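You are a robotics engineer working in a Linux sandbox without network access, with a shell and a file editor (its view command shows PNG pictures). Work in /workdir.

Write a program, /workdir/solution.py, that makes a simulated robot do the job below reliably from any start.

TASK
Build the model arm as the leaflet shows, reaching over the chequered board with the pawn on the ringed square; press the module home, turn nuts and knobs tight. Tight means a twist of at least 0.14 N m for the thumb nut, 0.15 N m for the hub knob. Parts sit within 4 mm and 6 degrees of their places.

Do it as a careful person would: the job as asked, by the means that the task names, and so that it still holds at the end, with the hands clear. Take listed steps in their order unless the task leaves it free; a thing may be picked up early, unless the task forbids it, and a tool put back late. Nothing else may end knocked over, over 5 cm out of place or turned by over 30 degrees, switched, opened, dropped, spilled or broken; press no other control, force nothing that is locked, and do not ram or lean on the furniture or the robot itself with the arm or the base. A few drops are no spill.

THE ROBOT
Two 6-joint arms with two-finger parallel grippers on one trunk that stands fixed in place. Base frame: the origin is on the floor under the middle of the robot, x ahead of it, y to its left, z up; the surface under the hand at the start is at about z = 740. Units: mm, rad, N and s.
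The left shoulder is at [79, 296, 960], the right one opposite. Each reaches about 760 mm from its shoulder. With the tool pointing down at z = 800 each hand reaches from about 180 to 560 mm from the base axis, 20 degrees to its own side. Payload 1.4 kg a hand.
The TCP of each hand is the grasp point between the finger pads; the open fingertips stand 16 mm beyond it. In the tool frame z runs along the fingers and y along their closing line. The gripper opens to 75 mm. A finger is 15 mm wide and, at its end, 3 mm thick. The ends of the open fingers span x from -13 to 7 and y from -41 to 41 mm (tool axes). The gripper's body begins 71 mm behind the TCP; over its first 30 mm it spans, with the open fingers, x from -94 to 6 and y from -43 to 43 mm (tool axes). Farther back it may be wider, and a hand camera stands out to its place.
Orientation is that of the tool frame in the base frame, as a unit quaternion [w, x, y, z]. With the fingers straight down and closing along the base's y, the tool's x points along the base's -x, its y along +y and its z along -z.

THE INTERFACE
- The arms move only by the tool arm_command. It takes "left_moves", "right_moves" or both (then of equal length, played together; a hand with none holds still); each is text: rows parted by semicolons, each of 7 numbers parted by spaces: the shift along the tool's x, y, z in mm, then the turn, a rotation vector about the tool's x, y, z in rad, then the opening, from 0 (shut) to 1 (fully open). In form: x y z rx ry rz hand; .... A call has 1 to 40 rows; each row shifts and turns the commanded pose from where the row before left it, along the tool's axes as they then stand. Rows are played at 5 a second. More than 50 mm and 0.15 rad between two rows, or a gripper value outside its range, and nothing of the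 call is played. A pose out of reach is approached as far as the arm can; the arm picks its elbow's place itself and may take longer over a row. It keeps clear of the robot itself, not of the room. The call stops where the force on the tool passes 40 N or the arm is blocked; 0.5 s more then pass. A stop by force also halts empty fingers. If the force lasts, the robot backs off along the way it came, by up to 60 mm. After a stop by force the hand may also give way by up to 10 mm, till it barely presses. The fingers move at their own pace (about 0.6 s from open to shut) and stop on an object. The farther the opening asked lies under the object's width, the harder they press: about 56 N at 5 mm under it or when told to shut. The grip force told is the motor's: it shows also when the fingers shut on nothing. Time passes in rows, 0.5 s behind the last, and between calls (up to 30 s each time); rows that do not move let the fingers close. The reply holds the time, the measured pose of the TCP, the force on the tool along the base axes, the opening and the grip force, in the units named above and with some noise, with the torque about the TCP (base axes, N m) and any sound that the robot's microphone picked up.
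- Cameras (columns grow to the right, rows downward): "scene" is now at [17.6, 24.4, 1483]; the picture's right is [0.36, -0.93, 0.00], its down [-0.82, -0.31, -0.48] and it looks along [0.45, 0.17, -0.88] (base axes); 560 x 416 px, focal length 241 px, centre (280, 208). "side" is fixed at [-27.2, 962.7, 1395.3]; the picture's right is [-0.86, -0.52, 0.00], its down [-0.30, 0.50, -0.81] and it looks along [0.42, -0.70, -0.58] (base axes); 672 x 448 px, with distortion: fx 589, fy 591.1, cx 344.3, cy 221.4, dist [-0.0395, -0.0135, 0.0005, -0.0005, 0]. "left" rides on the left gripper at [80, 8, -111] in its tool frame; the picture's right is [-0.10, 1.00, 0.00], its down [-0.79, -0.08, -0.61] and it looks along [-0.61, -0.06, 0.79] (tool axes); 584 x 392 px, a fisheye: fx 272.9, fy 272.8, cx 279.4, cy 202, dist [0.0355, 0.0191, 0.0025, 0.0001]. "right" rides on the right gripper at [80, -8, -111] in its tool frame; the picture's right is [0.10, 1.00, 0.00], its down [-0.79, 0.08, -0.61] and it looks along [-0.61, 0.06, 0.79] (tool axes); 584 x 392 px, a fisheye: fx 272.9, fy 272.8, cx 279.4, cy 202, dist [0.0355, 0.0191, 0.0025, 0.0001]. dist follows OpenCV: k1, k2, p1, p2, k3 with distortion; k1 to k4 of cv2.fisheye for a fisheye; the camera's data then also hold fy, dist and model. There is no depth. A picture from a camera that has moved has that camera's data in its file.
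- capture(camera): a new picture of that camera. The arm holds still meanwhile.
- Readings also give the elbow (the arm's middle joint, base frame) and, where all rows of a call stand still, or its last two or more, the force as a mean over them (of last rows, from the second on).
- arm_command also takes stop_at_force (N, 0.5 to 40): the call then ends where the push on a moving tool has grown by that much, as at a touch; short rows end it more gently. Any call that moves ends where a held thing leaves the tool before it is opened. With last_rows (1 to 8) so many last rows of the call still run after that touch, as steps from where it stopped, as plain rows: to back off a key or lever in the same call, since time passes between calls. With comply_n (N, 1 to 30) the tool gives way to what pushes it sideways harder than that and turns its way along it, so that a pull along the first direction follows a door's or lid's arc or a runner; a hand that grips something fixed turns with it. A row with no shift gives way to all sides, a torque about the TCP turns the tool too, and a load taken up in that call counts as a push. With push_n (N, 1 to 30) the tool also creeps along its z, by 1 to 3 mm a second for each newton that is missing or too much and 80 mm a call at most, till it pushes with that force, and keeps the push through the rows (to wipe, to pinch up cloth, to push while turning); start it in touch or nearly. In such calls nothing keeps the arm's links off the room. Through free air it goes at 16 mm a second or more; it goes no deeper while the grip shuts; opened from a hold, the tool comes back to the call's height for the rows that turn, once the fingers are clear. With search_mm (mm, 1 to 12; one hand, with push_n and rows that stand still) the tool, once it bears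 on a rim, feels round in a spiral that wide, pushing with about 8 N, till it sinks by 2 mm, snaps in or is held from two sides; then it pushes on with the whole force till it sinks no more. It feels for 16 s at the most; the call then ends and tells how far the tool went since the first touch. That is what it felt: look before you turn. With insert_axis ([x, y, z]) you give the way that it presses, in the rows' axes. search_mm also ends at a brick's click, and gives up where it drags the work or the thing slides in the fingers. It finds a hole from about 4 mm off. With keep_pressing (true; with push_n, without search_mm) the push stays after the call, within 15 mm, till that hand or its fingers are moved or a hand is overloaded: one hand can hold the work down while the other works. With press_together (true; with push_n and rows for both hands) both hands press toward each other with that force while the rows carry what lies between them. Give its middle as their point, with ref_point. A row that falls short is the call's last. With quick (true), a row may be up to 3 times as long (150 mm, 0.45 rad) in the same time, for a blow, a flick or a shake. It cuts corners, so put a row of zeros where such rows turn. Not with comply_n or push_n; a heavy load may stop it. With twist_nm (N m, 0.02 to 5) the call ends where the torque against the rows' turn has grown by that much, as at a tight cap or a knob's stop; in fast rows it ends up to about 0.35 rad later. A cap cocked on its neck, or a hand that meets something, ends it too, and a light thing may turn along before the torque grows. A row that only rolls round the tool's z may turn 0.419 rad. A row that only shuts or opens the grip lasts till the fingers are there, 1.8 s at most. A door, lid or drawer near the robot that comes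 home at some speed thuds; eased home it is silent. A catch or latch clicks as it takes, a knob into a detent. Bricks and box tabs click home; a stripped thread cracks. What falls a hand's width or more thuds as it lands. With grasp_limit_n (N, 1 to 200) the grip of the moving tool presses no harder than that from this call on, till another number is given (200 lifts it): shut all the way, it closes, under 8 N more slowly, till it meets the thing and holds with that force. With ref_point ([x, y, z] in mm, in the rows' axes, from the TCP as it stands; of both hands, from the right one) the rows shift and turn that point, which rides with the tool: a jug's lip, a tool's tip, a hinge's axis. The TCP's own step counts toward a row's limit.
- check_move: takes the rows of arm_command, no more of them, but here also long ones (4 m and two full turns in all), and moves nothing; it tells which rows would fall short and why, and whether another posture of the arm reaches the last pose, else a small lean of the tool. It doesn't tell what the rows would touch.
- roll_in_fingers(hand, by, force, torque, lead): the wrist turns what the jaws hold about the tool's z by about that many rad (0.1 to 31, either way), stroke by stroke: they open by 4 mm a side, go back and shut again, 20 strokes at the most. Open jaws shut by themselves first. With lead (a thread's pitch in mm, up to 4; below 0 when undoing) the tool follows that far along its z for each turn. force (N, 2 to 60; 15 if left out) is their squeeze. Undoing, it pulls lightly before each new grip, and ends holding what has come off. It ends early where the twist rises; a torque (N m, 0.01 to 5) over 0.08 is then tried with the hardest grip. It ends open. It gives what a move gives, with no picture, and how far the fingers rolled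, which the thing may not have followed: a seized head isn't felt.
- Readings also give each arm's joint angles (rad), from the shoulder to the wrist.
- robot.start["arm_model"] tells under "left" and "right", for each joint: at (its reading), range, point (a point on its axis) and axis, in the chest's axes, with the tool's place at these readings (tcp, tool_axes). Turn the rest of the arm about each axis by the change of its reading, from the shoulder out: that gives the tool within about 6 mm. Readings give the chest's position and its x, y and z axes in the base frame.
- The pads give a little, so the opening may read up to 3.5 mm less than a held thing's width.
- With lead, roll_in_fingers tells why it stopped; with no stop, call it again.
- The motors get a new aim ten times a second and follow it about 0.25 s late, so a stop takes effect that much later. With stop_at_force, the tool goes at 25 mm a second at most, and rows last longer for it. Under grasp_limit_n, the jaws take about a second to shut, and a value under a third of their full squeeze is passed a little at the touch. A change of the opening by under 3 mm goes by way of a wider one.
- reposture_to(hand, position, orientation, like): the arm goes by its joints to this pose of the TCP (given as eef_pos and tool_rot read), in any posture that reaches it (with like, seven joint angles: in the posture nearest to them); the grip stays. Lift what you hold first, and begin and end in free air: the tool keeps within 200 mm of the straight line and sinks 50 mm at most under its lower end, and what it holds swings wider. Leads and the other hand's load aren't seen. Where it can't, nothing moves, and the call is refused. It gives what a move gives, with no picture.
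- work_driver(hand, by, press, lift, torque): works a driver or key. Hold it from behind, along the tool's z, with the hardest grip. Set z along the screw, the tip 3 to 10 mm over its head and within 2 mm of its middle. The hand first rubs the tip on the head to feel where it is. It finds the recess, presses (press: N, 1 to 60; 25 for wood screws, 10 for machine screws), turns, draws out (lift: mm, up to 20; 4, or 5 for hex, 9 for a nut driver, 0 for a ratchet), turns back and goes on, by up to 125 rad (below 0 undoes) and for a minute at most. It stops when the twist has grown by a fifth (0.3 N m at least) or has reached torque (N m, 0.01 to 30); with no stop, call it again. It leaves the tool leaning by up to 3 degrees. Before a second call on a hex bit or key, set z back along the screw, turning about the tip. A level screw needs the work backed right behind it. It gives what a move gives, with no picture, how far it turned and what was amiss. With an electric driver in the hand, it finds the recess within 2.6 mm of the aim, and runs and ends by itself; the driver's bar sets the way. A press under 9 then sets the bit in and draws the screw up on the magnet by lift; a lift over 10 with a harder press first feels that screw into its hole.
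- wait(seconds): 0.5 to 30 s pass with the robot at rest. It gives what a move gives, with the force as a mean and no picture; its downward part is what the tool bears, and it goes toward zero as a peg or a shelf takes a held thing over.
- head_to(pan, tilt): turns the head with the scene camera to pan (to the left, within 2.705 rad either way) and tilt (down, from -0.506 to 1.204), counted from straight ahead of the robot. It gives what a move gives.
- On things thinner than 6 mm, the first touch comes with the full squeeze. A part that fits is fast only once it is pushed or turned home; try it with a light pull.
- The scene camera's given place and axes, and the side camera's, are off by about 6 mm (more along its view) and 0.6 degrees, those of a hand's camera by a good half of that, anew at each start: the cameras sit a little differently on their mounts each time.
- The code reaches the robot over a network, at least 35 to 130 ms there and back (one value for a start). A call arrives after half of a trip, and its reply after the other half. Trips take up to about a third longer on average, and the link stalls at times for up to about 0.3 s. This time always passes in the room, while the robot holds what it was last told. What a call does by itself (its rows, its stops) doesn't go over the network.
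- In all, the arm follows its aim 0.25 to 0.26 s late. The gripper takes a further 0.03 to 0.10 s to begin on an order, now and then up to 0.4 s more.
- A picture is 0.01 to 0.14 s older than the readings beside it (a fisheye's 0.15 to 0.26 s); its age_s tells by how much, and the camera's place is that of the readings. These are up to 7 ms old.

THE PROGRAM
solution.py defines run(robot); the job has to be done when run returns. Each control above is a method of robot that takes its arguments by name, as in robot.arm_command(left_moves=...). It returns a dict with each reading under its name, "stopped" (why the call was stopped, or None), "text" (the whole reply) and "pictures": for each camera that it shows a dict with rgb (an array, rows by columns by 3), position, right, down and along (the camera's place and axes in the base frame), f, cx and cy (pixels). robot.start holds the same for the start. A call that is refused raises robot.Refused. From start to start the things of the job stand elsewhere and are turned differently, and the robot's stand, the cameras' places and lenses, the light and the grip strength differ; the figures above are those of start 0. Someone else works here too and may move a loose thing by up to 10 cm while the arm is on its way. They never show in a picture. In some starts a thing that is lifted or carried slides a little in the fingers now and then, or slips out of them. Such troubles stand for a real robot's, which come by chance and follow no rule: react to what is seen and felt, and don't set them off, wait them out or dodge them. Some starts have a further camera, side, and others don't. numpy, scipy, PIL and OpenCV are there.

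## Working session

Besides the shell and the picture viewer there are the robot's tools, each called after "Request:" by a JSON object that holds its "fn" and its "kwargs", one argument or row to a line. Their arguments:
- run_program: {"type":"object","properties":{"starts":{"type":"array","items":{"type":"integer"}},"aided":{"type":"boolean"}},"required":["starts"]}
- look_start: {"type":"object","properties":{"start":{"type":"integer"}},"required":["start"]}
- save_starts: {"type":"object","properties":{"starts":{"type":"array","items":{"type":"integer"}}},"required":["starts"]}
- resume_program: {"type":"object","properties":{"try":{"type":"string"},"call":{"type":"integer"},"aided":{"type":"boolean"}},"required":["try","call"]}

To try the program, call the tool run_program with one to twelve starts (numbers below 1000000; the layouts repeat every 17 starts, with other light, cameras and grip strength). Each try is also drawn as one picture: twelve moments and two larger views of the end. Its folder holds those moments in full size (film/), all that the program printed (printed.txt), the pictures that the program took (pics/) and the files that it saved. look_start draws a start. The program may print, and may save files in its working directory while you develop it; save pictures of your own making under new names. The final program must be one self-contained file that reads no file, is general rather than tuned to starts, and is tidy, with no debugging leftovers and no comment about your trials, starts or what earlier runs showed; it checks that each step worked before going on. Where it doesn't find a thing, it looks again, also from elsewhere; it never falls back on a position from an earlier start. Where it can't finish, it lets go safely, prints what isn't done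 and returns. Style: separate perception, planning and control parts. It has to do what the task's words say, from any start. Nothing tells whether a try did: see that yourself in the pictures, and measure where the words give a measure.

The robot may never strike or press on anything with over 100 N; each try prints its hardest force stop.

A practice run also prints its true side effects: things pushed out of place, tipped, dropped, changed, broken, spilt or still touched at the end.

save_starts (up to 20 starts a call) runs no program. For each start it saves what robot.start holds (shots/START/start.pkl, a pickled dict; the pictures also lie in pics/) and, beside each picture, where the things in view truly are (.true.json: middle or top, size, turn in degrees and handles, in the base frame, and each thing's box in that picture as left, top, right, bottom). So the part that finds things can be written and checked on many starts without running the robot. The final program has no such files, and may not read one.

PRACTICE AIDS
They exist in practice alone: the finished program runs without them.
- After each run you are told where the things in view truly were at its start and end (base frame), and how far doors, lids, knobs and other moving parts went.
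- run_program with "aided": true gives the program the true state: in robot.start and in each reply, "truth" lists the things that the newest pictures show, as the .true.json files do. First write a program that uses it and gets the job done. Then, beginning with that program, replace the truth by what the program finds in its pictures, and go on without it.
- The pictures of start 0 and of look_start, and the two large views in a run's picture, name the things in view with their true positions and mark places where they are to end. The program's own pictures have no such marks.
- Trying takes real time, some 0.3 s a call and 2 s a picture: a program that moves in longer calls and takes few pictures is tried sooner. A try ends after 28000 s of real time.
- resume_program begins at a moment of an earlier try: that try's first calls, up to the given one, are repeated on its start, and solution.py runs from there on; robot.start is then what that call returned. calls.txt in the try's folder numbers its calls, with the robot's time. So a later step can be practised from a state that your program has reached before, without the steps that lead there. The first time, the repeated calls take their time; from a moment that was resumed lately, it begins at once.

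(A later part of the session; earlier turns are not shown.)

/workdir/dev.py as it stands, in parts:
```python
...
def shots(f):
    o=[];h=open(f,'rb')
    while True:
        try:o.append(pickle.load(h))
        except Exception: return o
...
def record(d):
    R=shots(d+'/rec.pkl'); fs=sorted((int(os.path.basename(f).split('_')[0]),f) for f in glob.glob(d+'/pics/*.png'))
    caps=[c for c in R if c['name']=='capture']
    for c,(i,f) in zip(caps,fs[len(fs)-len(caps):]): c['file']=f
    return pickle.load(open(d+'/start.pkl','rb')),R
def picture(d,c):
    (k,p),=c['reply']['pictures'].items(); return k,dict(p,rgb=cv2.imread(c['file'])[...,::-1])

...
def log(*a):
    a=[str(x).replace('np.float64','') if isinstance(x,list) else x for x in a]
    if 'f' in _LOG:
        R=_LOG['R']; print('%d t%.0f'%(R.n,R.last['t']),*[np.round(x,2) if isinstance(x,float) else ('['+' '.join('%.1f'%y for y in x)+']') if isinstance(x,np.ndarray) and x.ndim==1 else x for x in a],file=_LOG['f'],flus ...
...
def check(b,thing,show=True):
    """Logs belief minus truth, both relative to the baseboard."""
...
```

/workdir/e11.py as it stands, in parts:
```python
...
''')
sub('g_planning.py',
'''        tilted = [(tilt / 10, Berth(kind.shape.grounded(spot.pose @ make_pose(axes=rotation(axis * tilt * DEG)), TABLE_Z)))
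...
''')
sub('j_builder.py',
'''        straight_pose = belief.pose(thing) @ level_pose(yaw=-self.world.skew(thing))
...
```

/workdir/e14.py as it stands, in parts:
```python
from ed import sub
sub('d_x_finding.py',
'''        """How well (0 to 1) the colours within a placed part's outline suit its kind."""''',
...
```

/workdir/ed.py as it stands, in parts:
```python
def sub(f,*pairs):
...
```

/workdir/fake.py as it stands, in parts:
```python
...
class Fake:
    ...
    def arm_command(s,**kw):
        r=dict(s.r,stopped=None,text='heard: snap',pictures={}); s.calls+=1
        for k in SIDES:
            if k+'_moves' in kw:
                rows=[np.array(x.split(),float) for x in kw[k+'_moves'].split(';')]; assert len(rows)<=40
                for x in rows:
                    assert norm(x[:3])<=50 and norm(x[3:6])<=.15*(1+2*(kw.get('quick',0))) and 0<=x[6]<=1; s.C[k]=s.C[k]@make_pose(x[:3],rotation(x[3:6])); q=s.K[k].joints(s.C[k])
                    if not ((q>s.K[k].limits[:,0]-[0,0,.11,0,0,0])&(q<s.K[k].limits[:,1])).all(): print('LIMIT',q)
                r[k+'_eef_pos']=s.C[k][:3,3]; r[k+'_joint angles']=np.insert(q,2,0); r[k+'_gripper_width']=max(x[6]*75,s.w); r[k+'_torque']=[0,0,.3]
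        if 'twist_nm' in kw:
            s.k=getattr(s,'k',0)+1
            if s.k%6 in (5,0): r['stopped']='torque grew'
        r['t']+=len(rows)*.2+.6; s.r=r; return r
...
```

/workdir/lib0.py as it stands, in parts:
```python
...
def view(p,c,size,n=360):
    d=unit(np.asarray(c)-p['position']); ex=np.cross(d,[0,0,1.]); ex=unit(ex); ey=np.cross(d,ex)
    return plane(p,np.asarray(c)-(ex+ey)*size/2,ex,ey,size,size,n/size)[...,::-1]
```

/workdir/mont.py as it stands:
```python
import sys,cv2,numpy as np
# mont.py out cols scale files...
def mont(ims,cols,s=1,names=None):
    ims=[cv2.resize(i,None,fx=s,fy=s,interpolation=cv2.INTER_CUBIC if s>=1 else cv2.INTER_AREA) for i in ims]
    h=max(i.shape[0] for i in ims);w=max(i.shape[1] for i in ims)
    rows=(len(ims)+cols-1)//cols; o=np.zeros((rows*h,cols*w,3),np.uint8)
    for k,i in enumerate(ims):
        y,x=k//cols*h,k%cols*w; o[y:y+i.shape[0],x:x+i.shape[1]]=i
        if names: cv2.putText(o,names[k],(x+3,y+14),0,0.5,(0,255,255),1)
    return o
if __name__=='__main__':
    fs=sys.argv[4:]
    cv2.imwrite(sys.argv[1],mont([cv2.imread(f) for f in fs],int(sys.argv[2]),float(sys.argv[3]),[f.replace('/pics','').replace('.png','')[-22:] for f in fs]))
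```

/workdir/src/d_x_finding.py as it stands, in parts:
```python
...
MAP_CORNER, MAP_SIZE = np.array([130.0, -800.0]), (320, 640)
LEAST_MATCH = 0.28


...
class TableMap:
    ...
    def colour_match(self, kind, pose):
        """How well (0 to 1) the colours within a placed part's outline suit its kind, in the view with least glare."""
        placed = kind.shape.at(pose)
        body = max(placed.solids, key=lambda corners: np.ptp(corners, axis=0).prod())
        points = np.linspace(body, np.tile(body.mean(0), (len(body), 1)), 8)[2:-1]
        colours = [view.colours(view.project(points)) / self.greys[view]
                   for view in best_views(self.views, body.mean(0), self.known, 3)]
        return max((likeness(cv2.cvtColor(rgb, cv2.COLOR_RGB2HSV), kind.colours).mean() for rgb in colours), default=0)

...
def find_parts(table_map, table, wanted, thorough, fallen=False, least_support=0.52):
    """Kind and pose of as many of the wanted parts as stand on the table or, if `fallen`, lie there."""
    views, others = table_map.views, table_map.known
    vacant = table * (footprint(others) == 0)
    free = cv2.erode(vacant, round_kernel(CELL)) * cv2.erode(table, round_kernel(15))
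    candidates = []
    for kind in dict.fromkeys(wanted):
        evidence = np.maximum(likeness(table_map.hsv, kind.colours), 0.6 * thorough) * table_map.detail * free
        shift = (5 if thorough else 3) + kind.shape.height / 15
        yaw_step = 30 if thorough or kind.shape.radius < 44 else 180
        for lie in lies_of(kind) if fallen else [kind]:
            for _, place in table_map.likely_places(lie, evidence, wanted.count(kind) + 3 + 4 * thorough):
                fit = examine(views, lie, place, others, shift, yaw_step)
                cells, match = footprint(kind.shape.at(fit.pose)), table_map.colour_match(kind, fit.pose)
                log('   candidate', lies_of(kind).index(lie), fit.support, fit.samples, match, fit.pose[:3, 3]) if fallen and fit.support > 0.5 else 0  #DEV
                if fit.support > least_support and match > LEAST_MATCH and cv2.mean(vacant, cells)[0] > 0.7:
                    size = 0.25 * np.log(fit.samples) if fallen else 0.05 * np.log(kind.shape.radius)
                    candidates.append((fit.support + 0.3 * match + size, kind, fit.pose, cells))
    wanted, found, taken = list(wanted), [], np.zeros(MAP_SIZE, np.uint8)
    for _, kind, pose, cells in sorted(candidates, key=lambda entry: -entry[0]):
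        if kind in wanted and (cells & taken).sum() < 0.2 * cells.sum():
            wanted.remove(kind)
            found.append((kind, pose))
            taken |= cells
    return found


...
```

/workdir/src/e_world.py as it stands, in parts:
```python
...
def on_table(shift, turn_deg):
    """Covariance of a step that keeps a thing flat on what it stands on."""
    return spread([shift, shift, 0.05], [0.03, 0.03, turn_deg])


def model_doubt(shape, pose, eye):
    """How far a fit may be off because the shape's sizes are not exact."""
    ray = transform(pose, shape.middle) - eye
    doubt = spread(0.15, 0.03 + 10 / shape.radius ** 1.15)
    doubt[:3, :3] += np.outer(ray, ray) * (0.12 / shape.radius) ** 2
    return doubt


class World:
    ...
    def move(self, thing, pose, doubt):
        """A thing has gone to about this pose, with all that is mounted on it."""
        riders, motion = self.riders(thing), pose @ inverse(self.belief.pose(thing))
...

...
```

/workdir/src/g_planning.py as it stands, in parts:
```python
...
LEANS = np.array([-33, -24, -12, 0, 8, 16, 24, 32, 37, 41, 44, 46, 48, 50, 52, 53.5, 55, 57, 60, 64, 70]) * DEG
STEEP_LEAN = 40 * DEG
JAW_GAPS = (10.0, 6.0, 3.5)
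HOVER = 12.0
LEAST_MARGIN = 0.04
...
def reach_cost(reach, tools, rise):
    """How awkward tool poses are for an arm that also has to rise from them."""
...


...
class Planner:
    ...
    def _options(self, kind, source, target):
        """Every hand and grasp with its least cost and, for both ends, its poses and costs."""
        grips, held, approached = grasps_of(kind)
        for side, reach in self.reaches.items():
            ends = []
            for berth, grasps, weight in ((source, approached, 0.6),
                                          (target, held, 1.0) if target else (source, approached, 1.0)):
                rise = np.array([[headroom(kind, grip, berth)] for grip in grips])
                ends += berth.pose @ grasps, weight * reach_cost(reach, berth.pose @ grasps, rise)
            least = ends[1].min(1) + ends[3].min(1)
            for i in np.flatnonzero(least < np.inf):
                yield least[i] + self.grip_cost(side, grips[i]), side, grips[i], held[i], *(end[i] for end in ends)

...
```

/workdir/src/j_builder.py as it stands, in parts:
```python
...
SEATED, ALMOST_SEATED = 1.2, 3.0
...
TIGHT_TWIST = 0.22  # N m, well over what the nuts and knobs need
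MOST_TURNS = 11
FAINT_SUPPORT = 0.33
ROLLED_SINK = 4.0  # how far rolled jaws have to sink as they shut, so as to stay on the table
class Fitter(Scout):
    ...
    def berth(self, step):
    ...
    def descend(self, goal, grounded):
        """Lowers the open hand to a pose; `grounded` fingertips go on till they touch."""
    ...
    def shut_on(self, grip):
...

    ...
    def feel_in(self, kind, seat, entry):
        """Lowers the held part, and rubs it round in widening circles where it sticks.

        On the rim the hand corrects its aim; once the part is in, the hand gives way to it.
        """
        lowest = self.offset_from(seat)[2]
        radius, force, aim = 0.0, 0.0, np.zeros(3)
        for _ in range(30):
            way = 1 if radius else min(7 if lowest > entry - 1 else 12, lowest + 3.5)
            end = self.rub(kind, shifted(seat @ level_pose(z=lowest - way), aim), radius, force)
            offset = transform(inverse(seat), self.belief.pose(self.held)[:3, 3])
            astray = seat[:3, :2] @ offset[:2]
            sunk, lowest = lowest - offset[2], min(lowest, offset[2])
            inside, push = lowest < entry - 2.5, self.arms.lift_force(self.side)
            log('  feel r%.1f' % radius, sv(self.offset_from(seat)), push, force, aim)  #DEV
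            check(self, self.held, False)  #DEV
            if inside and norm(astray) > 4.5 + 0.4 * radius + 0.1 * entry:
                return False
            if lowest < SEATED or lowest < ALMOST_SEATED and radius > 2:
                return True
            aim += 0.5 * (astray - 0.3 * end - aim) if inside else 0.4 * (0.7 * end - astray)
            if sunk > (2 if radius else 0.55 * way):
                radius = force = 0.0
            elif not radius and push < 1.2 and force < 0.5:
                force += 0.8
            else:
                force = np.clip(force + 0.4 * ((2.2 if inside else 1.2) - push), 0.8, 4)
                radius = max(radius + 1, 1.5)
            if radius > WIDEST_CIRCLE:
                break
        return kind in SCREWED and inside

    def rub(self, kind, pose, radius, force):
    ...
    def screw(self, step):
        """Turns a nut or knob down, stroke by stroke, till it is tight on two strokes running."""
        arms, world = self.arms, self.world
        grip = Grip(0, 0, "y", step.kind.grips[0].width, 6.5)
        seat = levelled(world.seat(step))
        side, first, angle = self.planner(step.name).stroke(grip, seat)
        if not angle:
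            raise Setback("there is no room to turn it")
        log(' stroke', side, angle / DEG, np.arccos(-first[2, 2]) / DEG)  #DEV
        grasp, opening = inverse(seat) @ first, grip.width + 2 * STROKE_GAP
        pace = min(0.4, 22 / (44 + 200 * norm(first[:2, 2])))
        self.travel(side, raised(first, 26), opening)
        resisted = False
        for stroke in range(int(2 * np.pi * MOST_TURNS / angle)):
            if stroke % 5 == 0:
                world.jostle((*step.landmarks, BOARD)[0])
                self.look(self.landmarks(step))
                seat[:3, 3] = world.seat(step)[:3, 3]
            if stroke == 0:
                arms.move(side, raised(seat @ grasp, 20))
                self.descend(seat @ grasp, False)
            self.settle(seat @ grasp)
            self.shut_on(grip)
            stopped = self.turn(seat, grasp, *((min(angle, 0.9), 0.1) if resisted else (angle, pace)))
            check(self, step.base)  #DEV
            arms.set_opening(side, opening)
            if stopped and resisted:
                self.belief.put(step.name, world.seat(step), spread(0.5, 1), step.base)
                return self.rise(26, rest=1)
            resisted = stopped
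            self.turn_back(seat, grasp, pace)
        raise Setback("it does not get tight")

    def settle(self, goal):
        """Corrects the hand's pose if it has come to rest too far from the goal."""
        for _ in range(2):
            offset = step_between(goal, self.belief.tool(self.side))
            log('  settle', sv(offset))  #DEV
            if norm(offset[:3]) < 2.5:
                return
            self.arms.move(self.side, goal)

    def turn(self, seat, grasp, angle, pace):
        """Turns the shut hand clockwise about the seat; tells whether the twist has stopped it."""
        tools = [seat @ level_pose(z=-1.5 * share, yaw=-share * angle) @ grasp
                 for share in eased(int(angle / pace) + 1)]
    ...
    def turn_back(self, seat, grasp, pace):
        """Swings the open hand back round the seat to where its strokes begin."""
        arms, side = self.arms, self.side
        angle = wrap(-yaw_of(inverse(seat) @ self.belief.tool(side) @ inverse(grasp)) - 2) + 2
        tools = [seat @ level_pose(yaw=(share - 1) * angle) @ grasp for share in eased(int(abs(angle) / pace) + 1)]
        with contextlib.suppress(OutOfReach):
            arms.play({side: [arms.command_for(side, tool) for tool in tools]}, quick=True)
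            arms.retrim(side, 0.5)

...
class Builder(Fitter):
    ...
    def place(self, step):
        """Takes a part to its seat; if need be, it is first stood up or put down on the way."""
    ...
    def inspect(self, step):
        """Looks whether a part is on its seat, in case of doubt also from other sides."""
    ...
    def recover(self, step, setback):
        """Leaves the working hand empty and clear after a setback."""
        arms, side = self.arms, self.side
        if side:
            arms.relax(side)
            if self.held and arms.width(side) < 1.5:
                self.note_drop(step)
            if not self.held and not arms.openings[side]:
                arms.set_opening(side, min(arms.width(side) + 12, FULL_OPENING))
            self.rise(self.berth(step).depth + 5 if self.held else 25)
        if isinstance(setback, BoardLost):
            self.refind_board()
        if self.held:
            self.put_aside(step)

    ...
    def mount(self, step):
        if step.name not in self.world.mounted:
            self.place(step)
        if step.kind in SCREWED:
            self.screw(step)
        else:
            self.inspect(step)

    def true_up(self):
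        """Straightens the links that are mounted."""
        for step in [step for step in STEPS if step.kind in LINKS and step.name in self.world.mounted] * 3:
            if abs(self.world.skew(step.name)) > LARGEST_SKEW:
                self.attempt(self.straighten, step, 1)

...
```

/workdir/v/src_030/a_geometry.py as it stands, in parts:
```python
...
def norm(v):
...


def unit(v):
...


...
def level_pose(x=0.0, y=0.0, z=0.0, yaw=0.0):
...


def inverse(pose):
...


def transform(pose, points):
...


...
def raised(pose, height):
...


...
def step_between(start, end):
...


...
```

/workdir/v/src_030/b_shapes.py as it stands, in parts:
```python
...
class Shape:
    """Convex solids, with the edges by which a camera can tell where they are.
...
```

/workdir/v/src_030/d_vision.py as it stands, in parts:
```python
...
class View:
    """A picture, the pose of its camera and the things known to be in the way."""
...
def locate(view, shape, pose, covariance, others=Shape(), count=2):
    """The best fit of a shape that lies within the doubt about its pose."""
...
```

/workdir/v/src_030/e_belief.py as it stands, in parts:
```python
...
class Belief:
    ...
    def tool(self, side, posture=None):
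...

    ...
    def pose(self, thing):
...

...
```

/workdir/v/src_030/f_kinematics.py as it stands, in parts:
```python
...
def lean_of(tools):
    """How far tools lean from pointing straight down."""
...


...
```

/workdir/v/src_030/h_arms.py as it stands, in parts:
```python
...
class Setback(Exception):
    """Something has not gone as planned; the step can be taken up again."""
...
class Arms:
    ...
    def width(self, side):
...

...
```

```bash
cd /workdir; cat > e15.py <<'EOF'
from ed import sub
sub('d_x_finding.py','LEAST_MATCH = 0.28\n','',
'''    candidates = []
    for kind in dict.fromkeys(wanted):''','''    least_match, candidates = 0.28 if fallen else 0.42, []
    for kind in dict.fromkeys(wanted):''',
'match > LEAST_MATCH','match > least_match',
'''suit its kind, in the view with least glare."""''','''suit its kind, in the best view."""''')
sub('g_planning.py',
'''                ends += berth.pose @ grasps, weight * reach_cost(reach, berth.pose @ grasps, rise)
''','''                ends += berth.pose @ grasps, weight * reach_cost(reach, berth.pose @ grasps, rise)
            if target and target.depth:
                ends[3] += SIDE_VIEW_COST * np.maximum(lean_of(ends[2]) - STEEP_LEAN, 0)
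''',
'''STEEP_LEAN = 40 * DEG
''','''STEEP_LEAN = 40 * DEG
SIDE_VIEW_COST = 0.35 / DEG  # the camera of a hand that leans farther cannot tell how far off its load is
''')
sub('j_builder.py',
'''            if lowest < SEATED or lowest < ALMOST_SEATED and radius > 2:
''','''            perched = kind is THUMB_NUT and norm(astray) > 2.5
            if lowest < SEATED or lowest < ALMOST_SEATED and radius > 2 and not perched:
''',
'''        return kind in SCREWED and inside
''','''        return kind in SCREWED and inside and not perched
''',
'''        On the rim the hand corrects its aim; once the part is in, the hand gives way to it.
''','''        On the rim the hand corrects its aim; once the part is in, the hand gives way to it.
        A nut that has only its boss beside the pin sinks a little too.
''',
'''        """Turns a nut or knob down, stroke by stroke, till it is tight on two strokes running."""
''','''        """Turns a nut or knob down, stroke by stroke, till it is tight on two strokes running.

        The first strokes are short and high, while the arm's trim adapts to them.
        """
''',
('''            if stroke == 0:
                arms.move(side, raised(seat @ grasp, 20))''','''            check(self, step.base)'''),
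'''            hub = raised(seat, np.interp(stroke, (1, 3), (3, 0)))
            if stroke == 0:
                arms.move(side, raised(seat @ grasp, 20))
                self.descend(hub @ grasp, False)
            self.settle(hub @ grasp)
            self.shut_on(grip)
            sweep = min(angle, SHORT_STROKE * (1 if resisted else stroke + 1))
            stopped = self.turn(hub, grasp, sweep, 0.1 if resisted else pace)
''',
'''            self.turn_back(seat, grasp, pace)
''','''            self.turn_back(hub, grasp, pace)
''',
'''MOST_TURNS = 11
''','''MOST_TURNS, SHORT_STROKE = 12, 0.9
''',
'''            self.arms.move(self.side, goal)

''','''            self.arms.move(self.side, goal)
        if norm(step_between(goal, self.belief.tool(self.side))[:3]) > 7:
            raise Setback("the fingers have caught on something")

''',
'''for tool in tools]}, quick=True)''','''for tool in tools]}, quick=True, twist_nm=TIGHT_TWIST)''',
'''            if not self.held and not arms.openings[side]:
''','''            if not self.held and (not arms.openings[side] or arms.width(side) > arms.openings[side] + 1.5):
''',
('''        if step.name not in self.world.mounted:
            self.place(step)''','''    def true_up'''),
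'''        """Takes a step up where it has got to; a nut or knob that has just been put on is tried by turning it."""
        resumed = step.name in self.world.mounted
        if not resumed:
            self.place(step)
        if resumed or step.kind not in SCREWED:
            self.inspect(step)
        if step.kind in SCREWED:
            self.screw(step)

''')
EOF
python e15.py; python fake.py 5 2>&1 | tail -2 | cut -c1-200; grep 'STATE' runs/030_start141/log.txt runs/030_start142/log.txt | grep ' [67]$'; python t92.py 030_start141/state_589 029_start116/state_949; for d in runs/030_*; do echo -n "${d:14}: "; grep ' == ' $d/log.txt | grep -E '(4[1-9]|[5-7][0-9])\)' | sed -E "s/^[0-9]+ t[0-9]+ == //; s/\(([-0-9.]+, ){2}'[a-z]+'[^)]*\), //g" | tr '\n' ';' ; echo; done | cut -c1-600
```

```text
5 first thumb nut torque grew
5 t 584.2 51 373 cpu 78.6173849105835
runs/030_start141/log.txt:317 t744 STATE 317 6
runs/030_start141/log.txt:589 t1218 STATE 589 7
runs/030_start142/log.txt:179 t308 STATE 179 6
runs/030_start142/log.txt:300 t511 STATE 300 7
030_start141/state_589 second thumb nut [731.65 207.06 740.  ] [569.08 124.81 802.  ] [('left', np.float64(3.5), 'y', 54, np.float64(0.06965021017735228), np.float64(0.27675827849967316), np.float64(0.31044975764779714)), ('left', np.float64(0.6), 'y', 24, np.float64(-1.0), np.float64(0.21127152262661253), np.float64(-0.06300000000000001))] 0.16098618507385254
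029_start116/state_949 model gripper [641.64 -70.18 748.  ] [498.61 141.05 817.31] [('left', np.float64(9.6), 'y', 57, np.float64(0.20276769620257878), np.float64(0.8074830240520996), np.float64(0.7048379194939303))] 0.03824353218078613
139: shoulder horn  [('left', (1.9), 41)];
140: 
141: fetch push rod right 4.04 Grip(x=25, y=0, across='y', width=12, tip=1.2, cost=np.float64(1.3944271909999157), swing=-0.4188790204786391, roll=0.0) [320.0 102.5 740.0];second thumb nut  [('left', (3.5), 54)];
142: forearm  [('right', (0.1), 0.0, 0.0), 8), ('right', (3.5), 0.0, 0.0), 50)];forearm  [('right', (3.5), 0.0, 0.0), 50)];push rod  [('left', (0.0), 0.0, 0.0), 0), ('right', (3.5), 0.0, 0.0), 46)];push rod  [('right', (3.5), 0.0, 0.0), 46)];
143: 
144: finger servo  [('right', (1.9), 41)];
145: forearm  [('right', (2.0), -0.21, 0.0), 32)];finger servo  [('right', (3.3), 44)];
150: model gripper  [('left', (3.7), 57)];
151: finger servo  [('right', (1.8), 41)];
152: 
158: second thumb nut  [('left', (3.4), 54)];elbow servo  [('right', (2.7), 46)];elbow horn  [('right', (1.8), 41)];forearm  [('right', (0.0), 0.0, 0.0), 0), ('right', (1.9), 0.0, 0.0), 41)];forearm  [('right', (1.9), 0.0, 0.0), 41)];elbow knob  [('right', (1.8), 41)];model gripper  [('right', (3.0), 50)];finger servo  [('right', (3.7), 48)];push rod  [('right', (2.1), 0.0, 0.0), 41)];
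167: model gripper  [('left', (3.7), 57)];
```

```bash
cd /workdir; cat > e16.py <<'EOF'
from ed import sub
sub('g_planning.py','            if target and target.depth:\n','            if kind in SCREWED and target and target.depth:\n',
'''# the camera of a hand that leans farther cannot tell how far off its load is''','''# beyond that lean, the camera can hardly tell how far off a held nut is''')
EOF
python e16.py; sed -i "s/if 'twist_nm' in kw:/if 'twist_nm' in kw and x[6]==0:/" fake.py; python fake.py 5 2>&1 | tail -2 | cut -c1-200; grep -h 'SETBACK' runs/030_start1{50,58,52,44,41}/log.txt | grep -v 'thumb nut'; grep -B14 -A3 -m1 'SETBACK' runs/030_start141/log.txt | cut -c1-200;  grep -B10 -A8 'SETBACK upper' runs/030_start150/log.txt | cut -c1-200
```

```text
SETBACK pawn the part does not sit right
5 t 952.3999999999983 79 556 cpu 94.41577196121216
235 t456 SETBACK clamp bar the part has moved
625 t1228 SETBACK upper arm the fingers have landed on something
103 t319 SETBACK push rod the part is not where it was
782 t1440 SETBACK push rod the part is not where it was
692 t1242 SETBACK second counterweight stopped in row 9 (right hand): the held thing left the tool; the commanded pose is now the measured one
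145 t439 SETBACK push rod the fingers have landed on something
138 t417 found push rod [668.4 -114.4 740.0] [0.0 0.0 1.0]
138 t417   pushes 1 6.41 2 [665.1 -186.3] 87.37
138 t417   pushes 1 5.39 3 [685.2 -118.1] 67.46
138 t417   pushes 1 4.74 4 [666.8 -150.3] 87.37
138 t417   pushes 2 3.97 6 [681.9 -190.0] 67.46
138 t417   pushes 2 3.8 11 [699.7 -127.3] 47.55
138 t417  push? inf [668.4 -114.4] 87.37
138 t417  push right [656.7 -73.7 757.6] [39.8 -2.5 -0.9] [0.6 0.2 -0.8] [-0.8 0.5 -0.4]
140 t434   see baseboard 0.91/0.91 n187 s11 [-1.1 1.5 1.3 0.2 -0.1 -0.1] 
140 t434   see push rod 0.84/0.84 n89 s1 [1.0 1.0 0.3 -0.1 -0.0 -0.1] 
142 t436   descend [2.2 -0.5 10.2 0.2 -0.3 -0.1] -0.3
143 t437   descend [0.7 1.0 5.2 0.2 -0.2 0.0] 0.99
144 t438   descend [3.0 2.1 3.4 0.3 -0.9 0.0] 0.96
145 t439   descend [4.0 1.7 3.4 0.5 -1.0 0.2] 2.65
145 t439 SETBACK push rod the fingers have landed on something
148 t442   pushes 1 5.43 2 [686.2 -117.3] 67.3
148 t442   pushes 1 4.76 3 [667.7 -149.5] 87.21
148 t442   pushes 2 3.8 6 [700.6 -126.6] 47.39
616 t1214   shut 23.5 25
617 t1216   TEXT stopped in row 3 (left hand): the torque grew by the amount asked; the commanded pose is now the measured one
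617 t1216    truth shoulder servo err [-1.1 -0.2 0.4 0.6] in board [-100.2 47.8 56.0] yaw -1.0 tilt 0 board [536.0, 181.0] -89.0
619 t1218  straighten upper arm 4.71 ('left', Grip(x=120, y=0, across='x', width=51, tip=10, cost=1.4, swing=0.0, roll=0.0))
621 t1222   see baseboard 0.85/0.86 n414 s3 [-0.6 0.3 0.5 0.1 0.0 0.2] 
621 t1222   see upper arm 0.68/0.69 n490 s3 [0.0 0.3 -0.1 -0.1 0.0 0.2] 
622 t1225   descend [-0.5 0.2 6.0 0.1 0.3 0.2] -0.68
623 t1226   descend [0.2 0.4 3.5 -0.0 -0.4 -0.0] 0.53
624 t1227   descend [0.5 -0.1 4.2 -0.0 -0.5 -0.1] 0.31
625 t1228   descend [1.1 -0.7 3.3 -0.0 -0.3 -0.2] -0.65
625 t1228 SETBACK upper arm the fingers have landed on something
627 t1230  straighten upper arm 4.85 ('left', Grip(x=120, y=0, across='x', width=51, tip=10, cost=1.4, swing=0.0, roll=0.0))
629 t1231   see baseboard 0.85/0.86 n404 s4 [-0.5 0.8 -0.0 0.1 -0.0 0.1] 
629 t1231   see upper arm 0.69/0.69 n490 s1 [-0.0 0.2 -0.1 0.0 -0.0 0.1] 
630 t1233   descend [-1.0 -0.5 5.9 0.1 0.4 -0.2] -0.13
631 t1234   descend [-1.9 0.1 -0.9 -0.0 0.5 0.1] -1.71
632 t1236   shut 47.9 51
633 t1237   twisted [2.6 0.1 0.7 -0.2 -0.6 2.0] 0.23
634 t1238   twisted [1.3 -0.1 -0.3 -0.2 -0.4 1.6] 0.35
```

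```bash
cd /workdir; ls runs/030_start141 | grep -v state_ | tr '\n' ' '; sed -n '200,203p' runs/030_start141/calls.txt | cut -c1-400; ls runs/030_start141/pics | tail -3; du -sh runs; df -h /workdir | tail -1
```

```text
calls.txt errs.pkl film film.png fits.pkl log.txt pics printed.txt rec.pkl solution.py start.pkl 200 567.6 s arm_command
201 568.7 s arm_command
202 569.7 s arm_command
203 574.8 s arm_command
744_left.png
754_left.json
754_left.png
5.3G	runs
/dev/vda        252G  7.0G   75G   9% /
```

```bash
cd /workdir; for s in 145 167; do grep -A22 -m1 '== pawn' runs/030_start$s/log.txt | cut -c1-170 | grep -v descend; done; for f in runs/030_*/log.txt runs/029_*/log.txt; do echo -n "${f:14:3} "; grep -B2 'STATE [0-9]* 1$' $f | head -2 | sed -E 's/^[0-9]+ t[0-9]+ +//; s/yaw.*//' | tr '\n' ' '; echo; done
```

```text
70 t140 == pawn  [('left', (0.0), (0, 0, 'y', 9, 10, 0.0, 0.0, 0.0), 0)]
73 t150   see baseboard 0.91/0.91 n725 s4 [1.5 -0.5 0.1 -0.2 -0.2 0.1] 
73 t150   see pawn 0.71/0.71 n28 s0 [0.8 0.4 -0.7 -0.1 0.2 -0.0] 
77 t155   shut 7.8 9
80 t160   see baseboard 0.85/0.84 n937 s5 [0.2 -1.8 -0.0 -0.3 -0.2 0.1] 
80 t160   see pawn 0.61/0.67 n13 s1 [0.0 0.4 -0.1 0.5 0.5 -0.0] [1.0 1.5 -1.6 7.3 -6.6 -0.1]
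80 t160    truth pawn err [0.4 -0.5 -0.3 0.0] in board [31.1 -27.1 49.0] yaw 14.0 tilt 1 board [493.0, 36.0] -88.0
83 t163   line [1.6 -1.3 9.3 -0.2 -0.6 -0.1] 0.02
84 t164   line [0.9 0.3 6.6 -0.2 -0.3 -0.1] 1.58
85 t165   line [1.3 -0.9 6.1 -0.3 -0.5 -0.2] 0.64
86 t166   line [-0.8 -0.3 4.0 -0.1 -0.1 -0.2] -0.65
87 t167   touch [-0.1 -0.4 0.1 0.0 0.0 0.1] 3.07
91 t171   see baseboard 0.87/0.87 n913 s2 [-0.2 -0.3 0.7 -0.0 0.1 0.1] 
91 t171   see pawn 0.60/0.66 n29 s17 [2.0 -2.1 1.0 1.1 1.1 0.0] [3.2 -2.9 -0.0 -1.4 -0.9 0.0]
91 t171  misfit True [2.7 0.2 0.7]
91 t171    truth pawn err [-0.4 -0.1 0.7 -0.0] in board [41.8 -35.5 32.0] yaw 15.0 tilt 0 board [493.0, 36.0] -88.0
91 t171 STATE 91 1
91 t171 == battery  [('left', (0.0), (0, 0, 'x', 32, 9.5, 0.0, 0.0, 0.0), 0)]
93 t178   see baseboard 0.82/0.82 n957 s0 [-0.1 0.1 -0.3 0.1 0.0 0.0] 
93 t178   see battery 0.92/0.92 n171 s2 [1.2 0.3 0.7 -0.1 0.0 0.1] 
132 t282 == pawn  [('left', (0.4), (0, 0, 'y', 9, 10, 0.0, 0.0, 0.0), -12)]
134 t288   see baseboard 0.00/0.00 n0 s0 [0.0 0.0 0.0 0.0 0.0 0.0] 
134 t288   see pawn 0.82/0.82 n28 s0 [1.6 0.5 -1.5 -0.4 0.1 0.0] 
138 t293   shut 7.6 9
141 t299   see baseboard 0.93/0.93 n531 s1 [0.6 -0.2 0.0 -0.1 -0.0 -0.0] 
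141 t299   see pawn 0.54/0.56 n7 s1 [-0.2 -1.1 0.4 -0.6 -0.1 -0.1] 
141 t299    truth pawn err [1.0 1.0 -1.3 -0.0] in board [45.0 -15.0 49.0] yaw -73.0 tilt 1 board [537.0, 180.0] -90.0
143 t301   line [0.5 0.2 7.3 0.0 -0.3 -0.1] 0.62
144 t302   line [0.4 0.4 5.7 0.0 -0.2 0.0] 1.05
145 t303   line [0.2 -0.2 3.3 0.1 -0.0 0.1] 0.78
146 t304   touch [1.2 -0.1 -1.1 -0.1 -0.3 0.0] 1.74
150 t308   see baseboard 0.92/0.92 n534 s2 [0.4 0.1 0.7 -0.1 -0.1 0.1] 
150 t308   see pawn 0.56/0.62 n28 s12 [1.1 -2.4 1.4 1.6 2.1 0.0] [2.7 -0.8 -2.4 3.3 -1.1 -0.1]
150 t308  misfit True [1.9 -0.4 1.1]
150 t308    truth pawn err [-0.8 -0.8 0.1 -0.0] in board [41.0 -36.0 32.0] yaw -73.0 tilt 0 board [537.0, 180.0] -90.0
150 t308 STATE 150 1
150 t308 == battery  [('left', (0.0), (0, 0, 'x', 32, 9.5, 0.0, 0.0, 0.0), 0)]
152 t312   see baseboard 0.77/0.77 n767 s8 [0.4 -1.5 0.6 -0.1 -0.2 -0.2] 
152 t312   see battery 0.91/0.91 n171 s3 [1.4 -0.4 1.0 0.1 0.1 -0.3] 
139 misfit True [0.7 -0.1 0.2] truth pawn err [0.0 -0.3 0.4 -0.0] in board [39.7 -37.3 32.0]  
140 misfit True [0.8 0.3 0.2] truth pawn err [-0.6 -1.6 0.8 -0.0] in board [37.7 -37.3 32.0]  
141 misfit True [1.4 -0.2 0.5] truth pawn err [-0.7 0.7 0.3 -0.0] in board [41.4 -38.6 32.0]  
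142 misfit True [0.5 0.1 0.2] truth pawn err [0.4 -0.4 0.6 -0.0] in board [40.0 -38.0 32.0]  
143 misfit True [1.8 0.1 0.2] truth pawn err [-0.5 0.2 0.6 0.0] in board [39.2 -36.1 32.0]  
144 misfit True [0.6 0.2 0.4] truth pawn err [-0.3 0.1 0.7 -0.0] in board [40.7 -37.3 32.0]  
145 misfit True [2.7 0.2 0.7] truth pawn err [-0.4 -0.1 0.7 -0.0] in board [41.8 -35.5 32.0]  
150 misfit True [1.2 -0.2 0.1] truth pawn err [-1.1 0.2 0.3 -0.0] in board [41.0 -36.0 32.0]  
151 misfit True [0.8 0.4 0.6] truth pawn err [0.8 -0.3 0.9 -0.0] in board [38.8 -38.5 32.0]  
152 misfit True [1.3 -0.1 0.3] truth pawn err [-1.2 -0.0 0.4 -0.0] in board [38.6 -36.4 32.0]  
158 misfit True [1.4 -0.0 0.4] truth pawn err [-0.3 0.2 0.5 0.0] in board [40.6 -36.3 32.0]  
167 misfit True [1.9 -0.4 1.1] truth pawn err [-0.8 -0.8 0.1 -0.0] in board [41.0 -36.0 32.0]  
102 misfit True [0.3 -0.1 0.1] truth pawn err [-0.3 -1.4 0.4 -0.0] in board [38.7 -37.4 32.0]  
103 misfit True [0.8 0.3 0.4] truth pawn err [-4.0 0.6 0.8 -0.0] in board [44.7 -38.2 32.0]  
104 misfit True [1.3 0.3 0.8] truth pawn err [-0.9 0.1 0.8 0.0] in board [40.3 -35.6 32.0]  
106 misfit False [0.0 -0.0 0.0] truth pawn err [14.3 12.7 0.5 -0.0] in board [52.9 -52.1 32.0]  
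107 misfit True [0.3 -0.0 0.2] truth pawn err [-0.2 0.7 0.5 0.0] in board [40.3 -37.6 32.0]  
112 misfit True [1.1 0.1 0.1] truth pawn err [0.2 0.3 0.6 0.0] in board [41.0 -39.0 32.0]  
113 misfit True [1.4 0.2 0.4] truth pawn err [0.2 0.3 0.7 0.0] in board [41.0 -37.0 32.0]  
114 misfit True [1.3 0.3 0.2] truth pawn err [0.4 -0.2 0.8 -0.0] in board [41.0 -39.0 32.0]  
115 misfit True [0.7 0.1 0.4] truth pawn err [-0.2 0.3 0.6 0.0] in board [41.0 -38.0 32.0]  
116 misfit True [0.4 -0.1 0.2] truth pawn err [-0.4 0.1 0.4 0.0] in board [40.0 -38.0 32.0]  
124 misfit True [1.2 0.0 0.2] truth pawn err [-0.5 -0.3 0.5 -0.0] in board [39.6 -36.3 32.0]  
133 misfit True [0.3 0.0 0.1] truth pawn err [0.2 0.3 0.5 0.0] in board [40.0 -38.0 32.0]  
```

```bash
cd /workdir; cat > t102.py <<'EOF'
from dev import *
for d in sys.argv[1:]:
    S,R=record('runs/'+d); last=None; out=[]
    for c in R:
        T={t['name']:t for t in c['reply'].get('truth') or []}
        if 'model pawn' in T and 'chequered baseboard' in T:
            tb=T['chequered baseboard']; p=transform(inverse(level_pose(*tb['centre'][:2],740,tb['yaw']*DEG)),T['model pawn']['centre']).round(1)
            if norm(p[:2]-(40,-38))<8 and (last is None or norm(p-last)>1.2): out.append('%d:%s/%s'%(c['n'],p,T['model pawn']['tilt'])); last=p
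    print(d,*out[:14],'end',p)
EOF
python t102.py 029_start103 030_start145 030_start167 029_start104; grep -A22 -m1 '== pawn' runs/029_start103/log.txt | cut -c1-170 | grep -v descend | sed -n 4,16p
```

```text
029_start103 79:[ 39.6 -36.3  41. ]/2 80:[ 41.7 -37.3  40. ]/2 81:[ 40.7 -37.3  36. ]/2 82:[ 41.7 -37.3  37. ]/1 83:[ 42.7 -37.3  33. ]/1 84:[ 44.7 -38.2  33. ]/1 210:[ 43.7 -38.2  32. ]/0 275:[ 44.7 -39.2  32. ]/0 309:[ 43.7 -38.2  32. ]/0 end [ 43.7 -38.2  32. ]
030_start145 81:[ 36.6 -41.3  34. ]/3 82:[ 38.7 -38.4  39. ]/1 83:[ 40.8 -35.4  42. ]/1 84:[ 39.7 -38.4  39. ]/1 85:[ 39.7 -37.4  38. ]/1 86:[ 39.7 -38.4  37. ]/1 87:[ 39.7 -38.4  33. ]/1 88:[ 40.8 -36.4  35. ]/1 89:[ 41.8 -35.5  32. ]/0 end [ 42.8 -35.5  32. ]
030_start167 142:[ 40. -42.  40.]/1 143:[ 41. -38.  40.]/1 145:[ 41. -38.  36.]/1 146:[ 41. -38.  33.]/0 147:[ 41. -36.  33.]/0 278:[ 42. -36.  32.]/0 end [ 42. -35.  32.]
029_start104 97:[ 37.3 -36.7  45. ]/1 98:[ 38.3 -37.7  38. ]/0 99:[ 38.3 -37.7  36. ]/0 100:[ 40.3 -36.6  33. ]/1 102:[ 40.3 -35.6  32. ]/0 end [ 40.3 -35.6  32. ]
75 t138   shut 7.8 9
78 t143   see baseboard 0.90/0.90 n554 s1 [0.6 0.2 0.4 -0.1 0.0 -0.0] 
78 t143   see pawn 0.67/0.74 n11 s0 [0.5 0.1 0.3 0.1 0.4 -0.0] [1.8 0.1 -1.0 -0.3 -10.3 -0.2]
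78 t143    truth pawn err [-0.7 0.3 -0.1 -0.0] in board [51.7 -40.1 54.0] yaw -100.0 tilt 2 board [462.0, 173.0] -1.0
80 t146   line [0.6 0.1 7.7 0.1 0.1 0.0] 0.08
81 t147   line [-1.3 0.4 3.1 -0.0 0.1 0.1] -0.22
82 t148   line [0.6 0.4 4.0 -0.1 -0.2 -0.0] 0.1
83 t149   touch [1.8 -0.7 -0.1 -0.3 -0.6 0.1] 0.1
87 t153   see baseboard 0.88/0.88 n576 s4 [-0.8 -0.5 0.1 -0.1 0.2 -0.1] 
87 t153   see pawn 0.59/0.68 n28 s2 [0.8 0.5 0.2 0.9 0.2 0.0] [3.6 -0.3 2.1 -0.3 0.4 -0.0]
87 t153  misfit True [0.8 0.3 0.4]
87 t153    truth pawn err [-4.0 0.6 0.8 -0.0] in board [44.7 -38.2 32.0] yaw -100.0 tilt 0 board [462.0, 173.0] -1.0
87 t153 STATE 87 1
```

```bash
cd /workdir; cat > t103.py <<'EOF'
from dev import *
for d in sorted(glob.glob('runs/030_*')+glob.glob('runs/029_*')+glob.glob('runs/027_*')):
    S,R=record(d); Rn={c['n']:c for c in R}; F=shots(d+'/fits.pkl')
    ns=[int(l.split()[0]) for l in open(d+'/log.txt') if ' misfit ' in l]
    if not ns: continue
    n=ns[0]
    def tr(n):
        T={t['name']:t for t in Rn[n]['reply'].get('truth') or []}
        if 'model pawn' not in T: return np.full(3,np.nan)
        tb=T['chequered baseboard']; return transform(inverse(level_pose(*tb['centre'][:2],740,tb['yaw']*DEG)),T['model pawn']['centre'])-(40,-38,32)
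    f=[f for f in F if f[0]==n and f[1]==BOARD][-1]; v=View(picture(d,Rn[n])[1],f[2]); v.hand=Shape(f[5]); B=f[3]
    P=B@STEPS[0].seat; o=[]
    for sd in (2.5,):
        a=locate(v,PAWN.shape,P,on_table(sd,1)+model_doubt(PAWN.shape,P,v.eye),BASEBOARD.shape.at(B),3); e=transform(inverse(P),a.pose[:3,3]); ray=unit(transform(inverse(P),v.eye)-(0,0,12)); m=transform(inverse(P)@a.pose,(0,0,12))-(0,0,12)
        o+=['%.2f'%a.support,e.round(1),(m-ray*m[2]/ray[2])[:2].round(1)]
    print(d[5:],'%.1f %.1f'%(norm(tr(n-4)[:2]),norm(tr(n-3)[:2])),tr(n)[:2].round(1),*o)
EOF
python t103.py
```

```text
027_start31 2.2 3.2 [1. 3.] 0.55 [ 3.   2.6 -0.5] [3.3 2.5]
027_start35 0.7 1.7 [ 1.7 -0.3] 0.63 [ 2.4 -0.4 -0.4] [ 2.4 -0.4]
027_start37 0.7 0.7 [ 0.7 -0.3] 0.72 [ 1.1  0.3 -1.8] [0.1 0.5]
027_start40 0.0 0.0 [ 0. -1.] 0.71 [ 0.8  0.  -1.3] [ 0.2 -0.4]
027_start41 0.9 0.9 [0.1 0.8] 0.80 [ 0.3  1.5 -1.2] [-0.1  1.1]
027_start42 1.0 0.8 [-1.4  1.7] 0.64 [-0.5  1.6 -1. ] [-1.   1.4]
027_start43 1.6 1.6 [-0.2  1.6] 0.45 [-0.6  2.  -1.1] [-0.2  1.6]
027_start45 0.0 0.0 [0. 0.] 0.70 [ 0.5 -0.1 -1. ] [-0.1  0.1]
027_start46 1.0 1.0 [-1.  0.] 0.60 [-0.   0.5 -0.9] [-0.5  0.5]
027_start50 1.4 1.4 [-1.3  0.6] 0.70 [-1.  -0.5 -1.3] [-0.8 -0.1]
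027_start73 1.9 1.9 [-0.3 -0.3] 0.71 [ 0.7 -0.9 -1.8] [ 0.5 -0.3]
027_start90 0.8 1.8 [0.6 1.7] 0.68 [ 1.   1.1 -0.6] [1.  1.2]
029_start102 0.7 1.4 [-1.3  0.6] 0.64 [ 0.9  0.3 -1.6] [0.1 0.4]
029_start103 2.8 4.7 [ 4.7 -0.2] 0.70 [ 5.  -0.3 -0.9] [ 4.7 -0.3]
029_start104 1.4 2.4 [0.3 2.4] 0.52 [-0.5  2.8 -0.6] [-0.1  2.7]
029_start106 19.1 16.3 [ 12.9 -14.1] 0.43 [ 1.2 -0.1 -0. ] [ 1.1 -0.2]
029_start107 0.7 0.5 [0.3 0.4] 0.75 [-1.1  0.3 -2.1] [-0.4  0.2]
029_start112 1.4 1.4 [ 1. -1.] 0.73 [ 1.3 -0.9 -0.8] [ 0.9 -1. ]
029_start113 1.4 1.4 [1. 1.] 0.66 [0.7 1.6 0.5] [1.1 1.5]
029_start114 1.4 1.4 [ 1. -1.] 0.51 [-0.7 -0.6 -1.6] [ 0.3 -0.9]
029_start115 1.4 1.0 [1. 0.] 0.68 [ 1.5  0.1 -1.2] [ 1.  -0.3]
029_start116 0.0 0.0 [0. 0.] 0.55 [-0.3 -0.5 -0.7] [-0.1 -0.5]
029_start124 0.8 0.8 [-0.4  1.7] 0.71 [-0.2  1.4 -0.6] [-0.   1.4]
029_start133 0.0 0.0 [0. 0.] 0.65 [-0.7  0.4 -1.1] [-0.4  0.2]
030_start139 0.8 0.8 [-0.3  0.7] 0.65 [ 0.2  1.  -0.5] [-0.1  1. ]
030_start140 2.4 2.4 [-2.3  0.7] 0.59 [-3.3  2.3 -2.5] [-1.2  0.3]
030_start141 1.5 1.5 [ 1.4 -0.6] 0.49 [ 2.1 -1.8  0.6] [ 1.8 -1.6]
030_start142 0.0 1.0 [0. 0.] 0.71 [ 1.3  1.1 -1.8] [0.5 0.5]
030_start143 1.3 1.3 [-0.8  1.9] 0.70 [-1.2  1.9 -0.3] [-1.3  1.8]
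030_start144 1.7 1.0 [0.7 0.7] 0.73 [ 1.6  0.9 -1.7] [0.8 0.6]
030_start145 0.5 1.7 [1.8 2.5] 0.65 [ 2.5  3.3 -0.7] [2.6 2.9]
030_start150 2.2 2.2 [1. 2.] 0.65 [ 1.1  0.8 -1.1] [0.9 1.1]
030_start151 1.3 1.3 [-1.2 -0.5] 0.55 [-1.2  0.5 -0.1] [-1.3  0.4]
030_start152 1.4 1.4 [-1.4  1.6] 0.65 [-1.5  0.5  0.1] [-1.4  0.5]
030_start158 0.8 1.8 [0.6 1.7] 0.59 [0.6 1.5 0.6] [0.5 1.7]
030_start167 1.0 2.2 [1. 2.] 0.56 [ 1.3  2.7 -0.3] [1.4 2.8]
```

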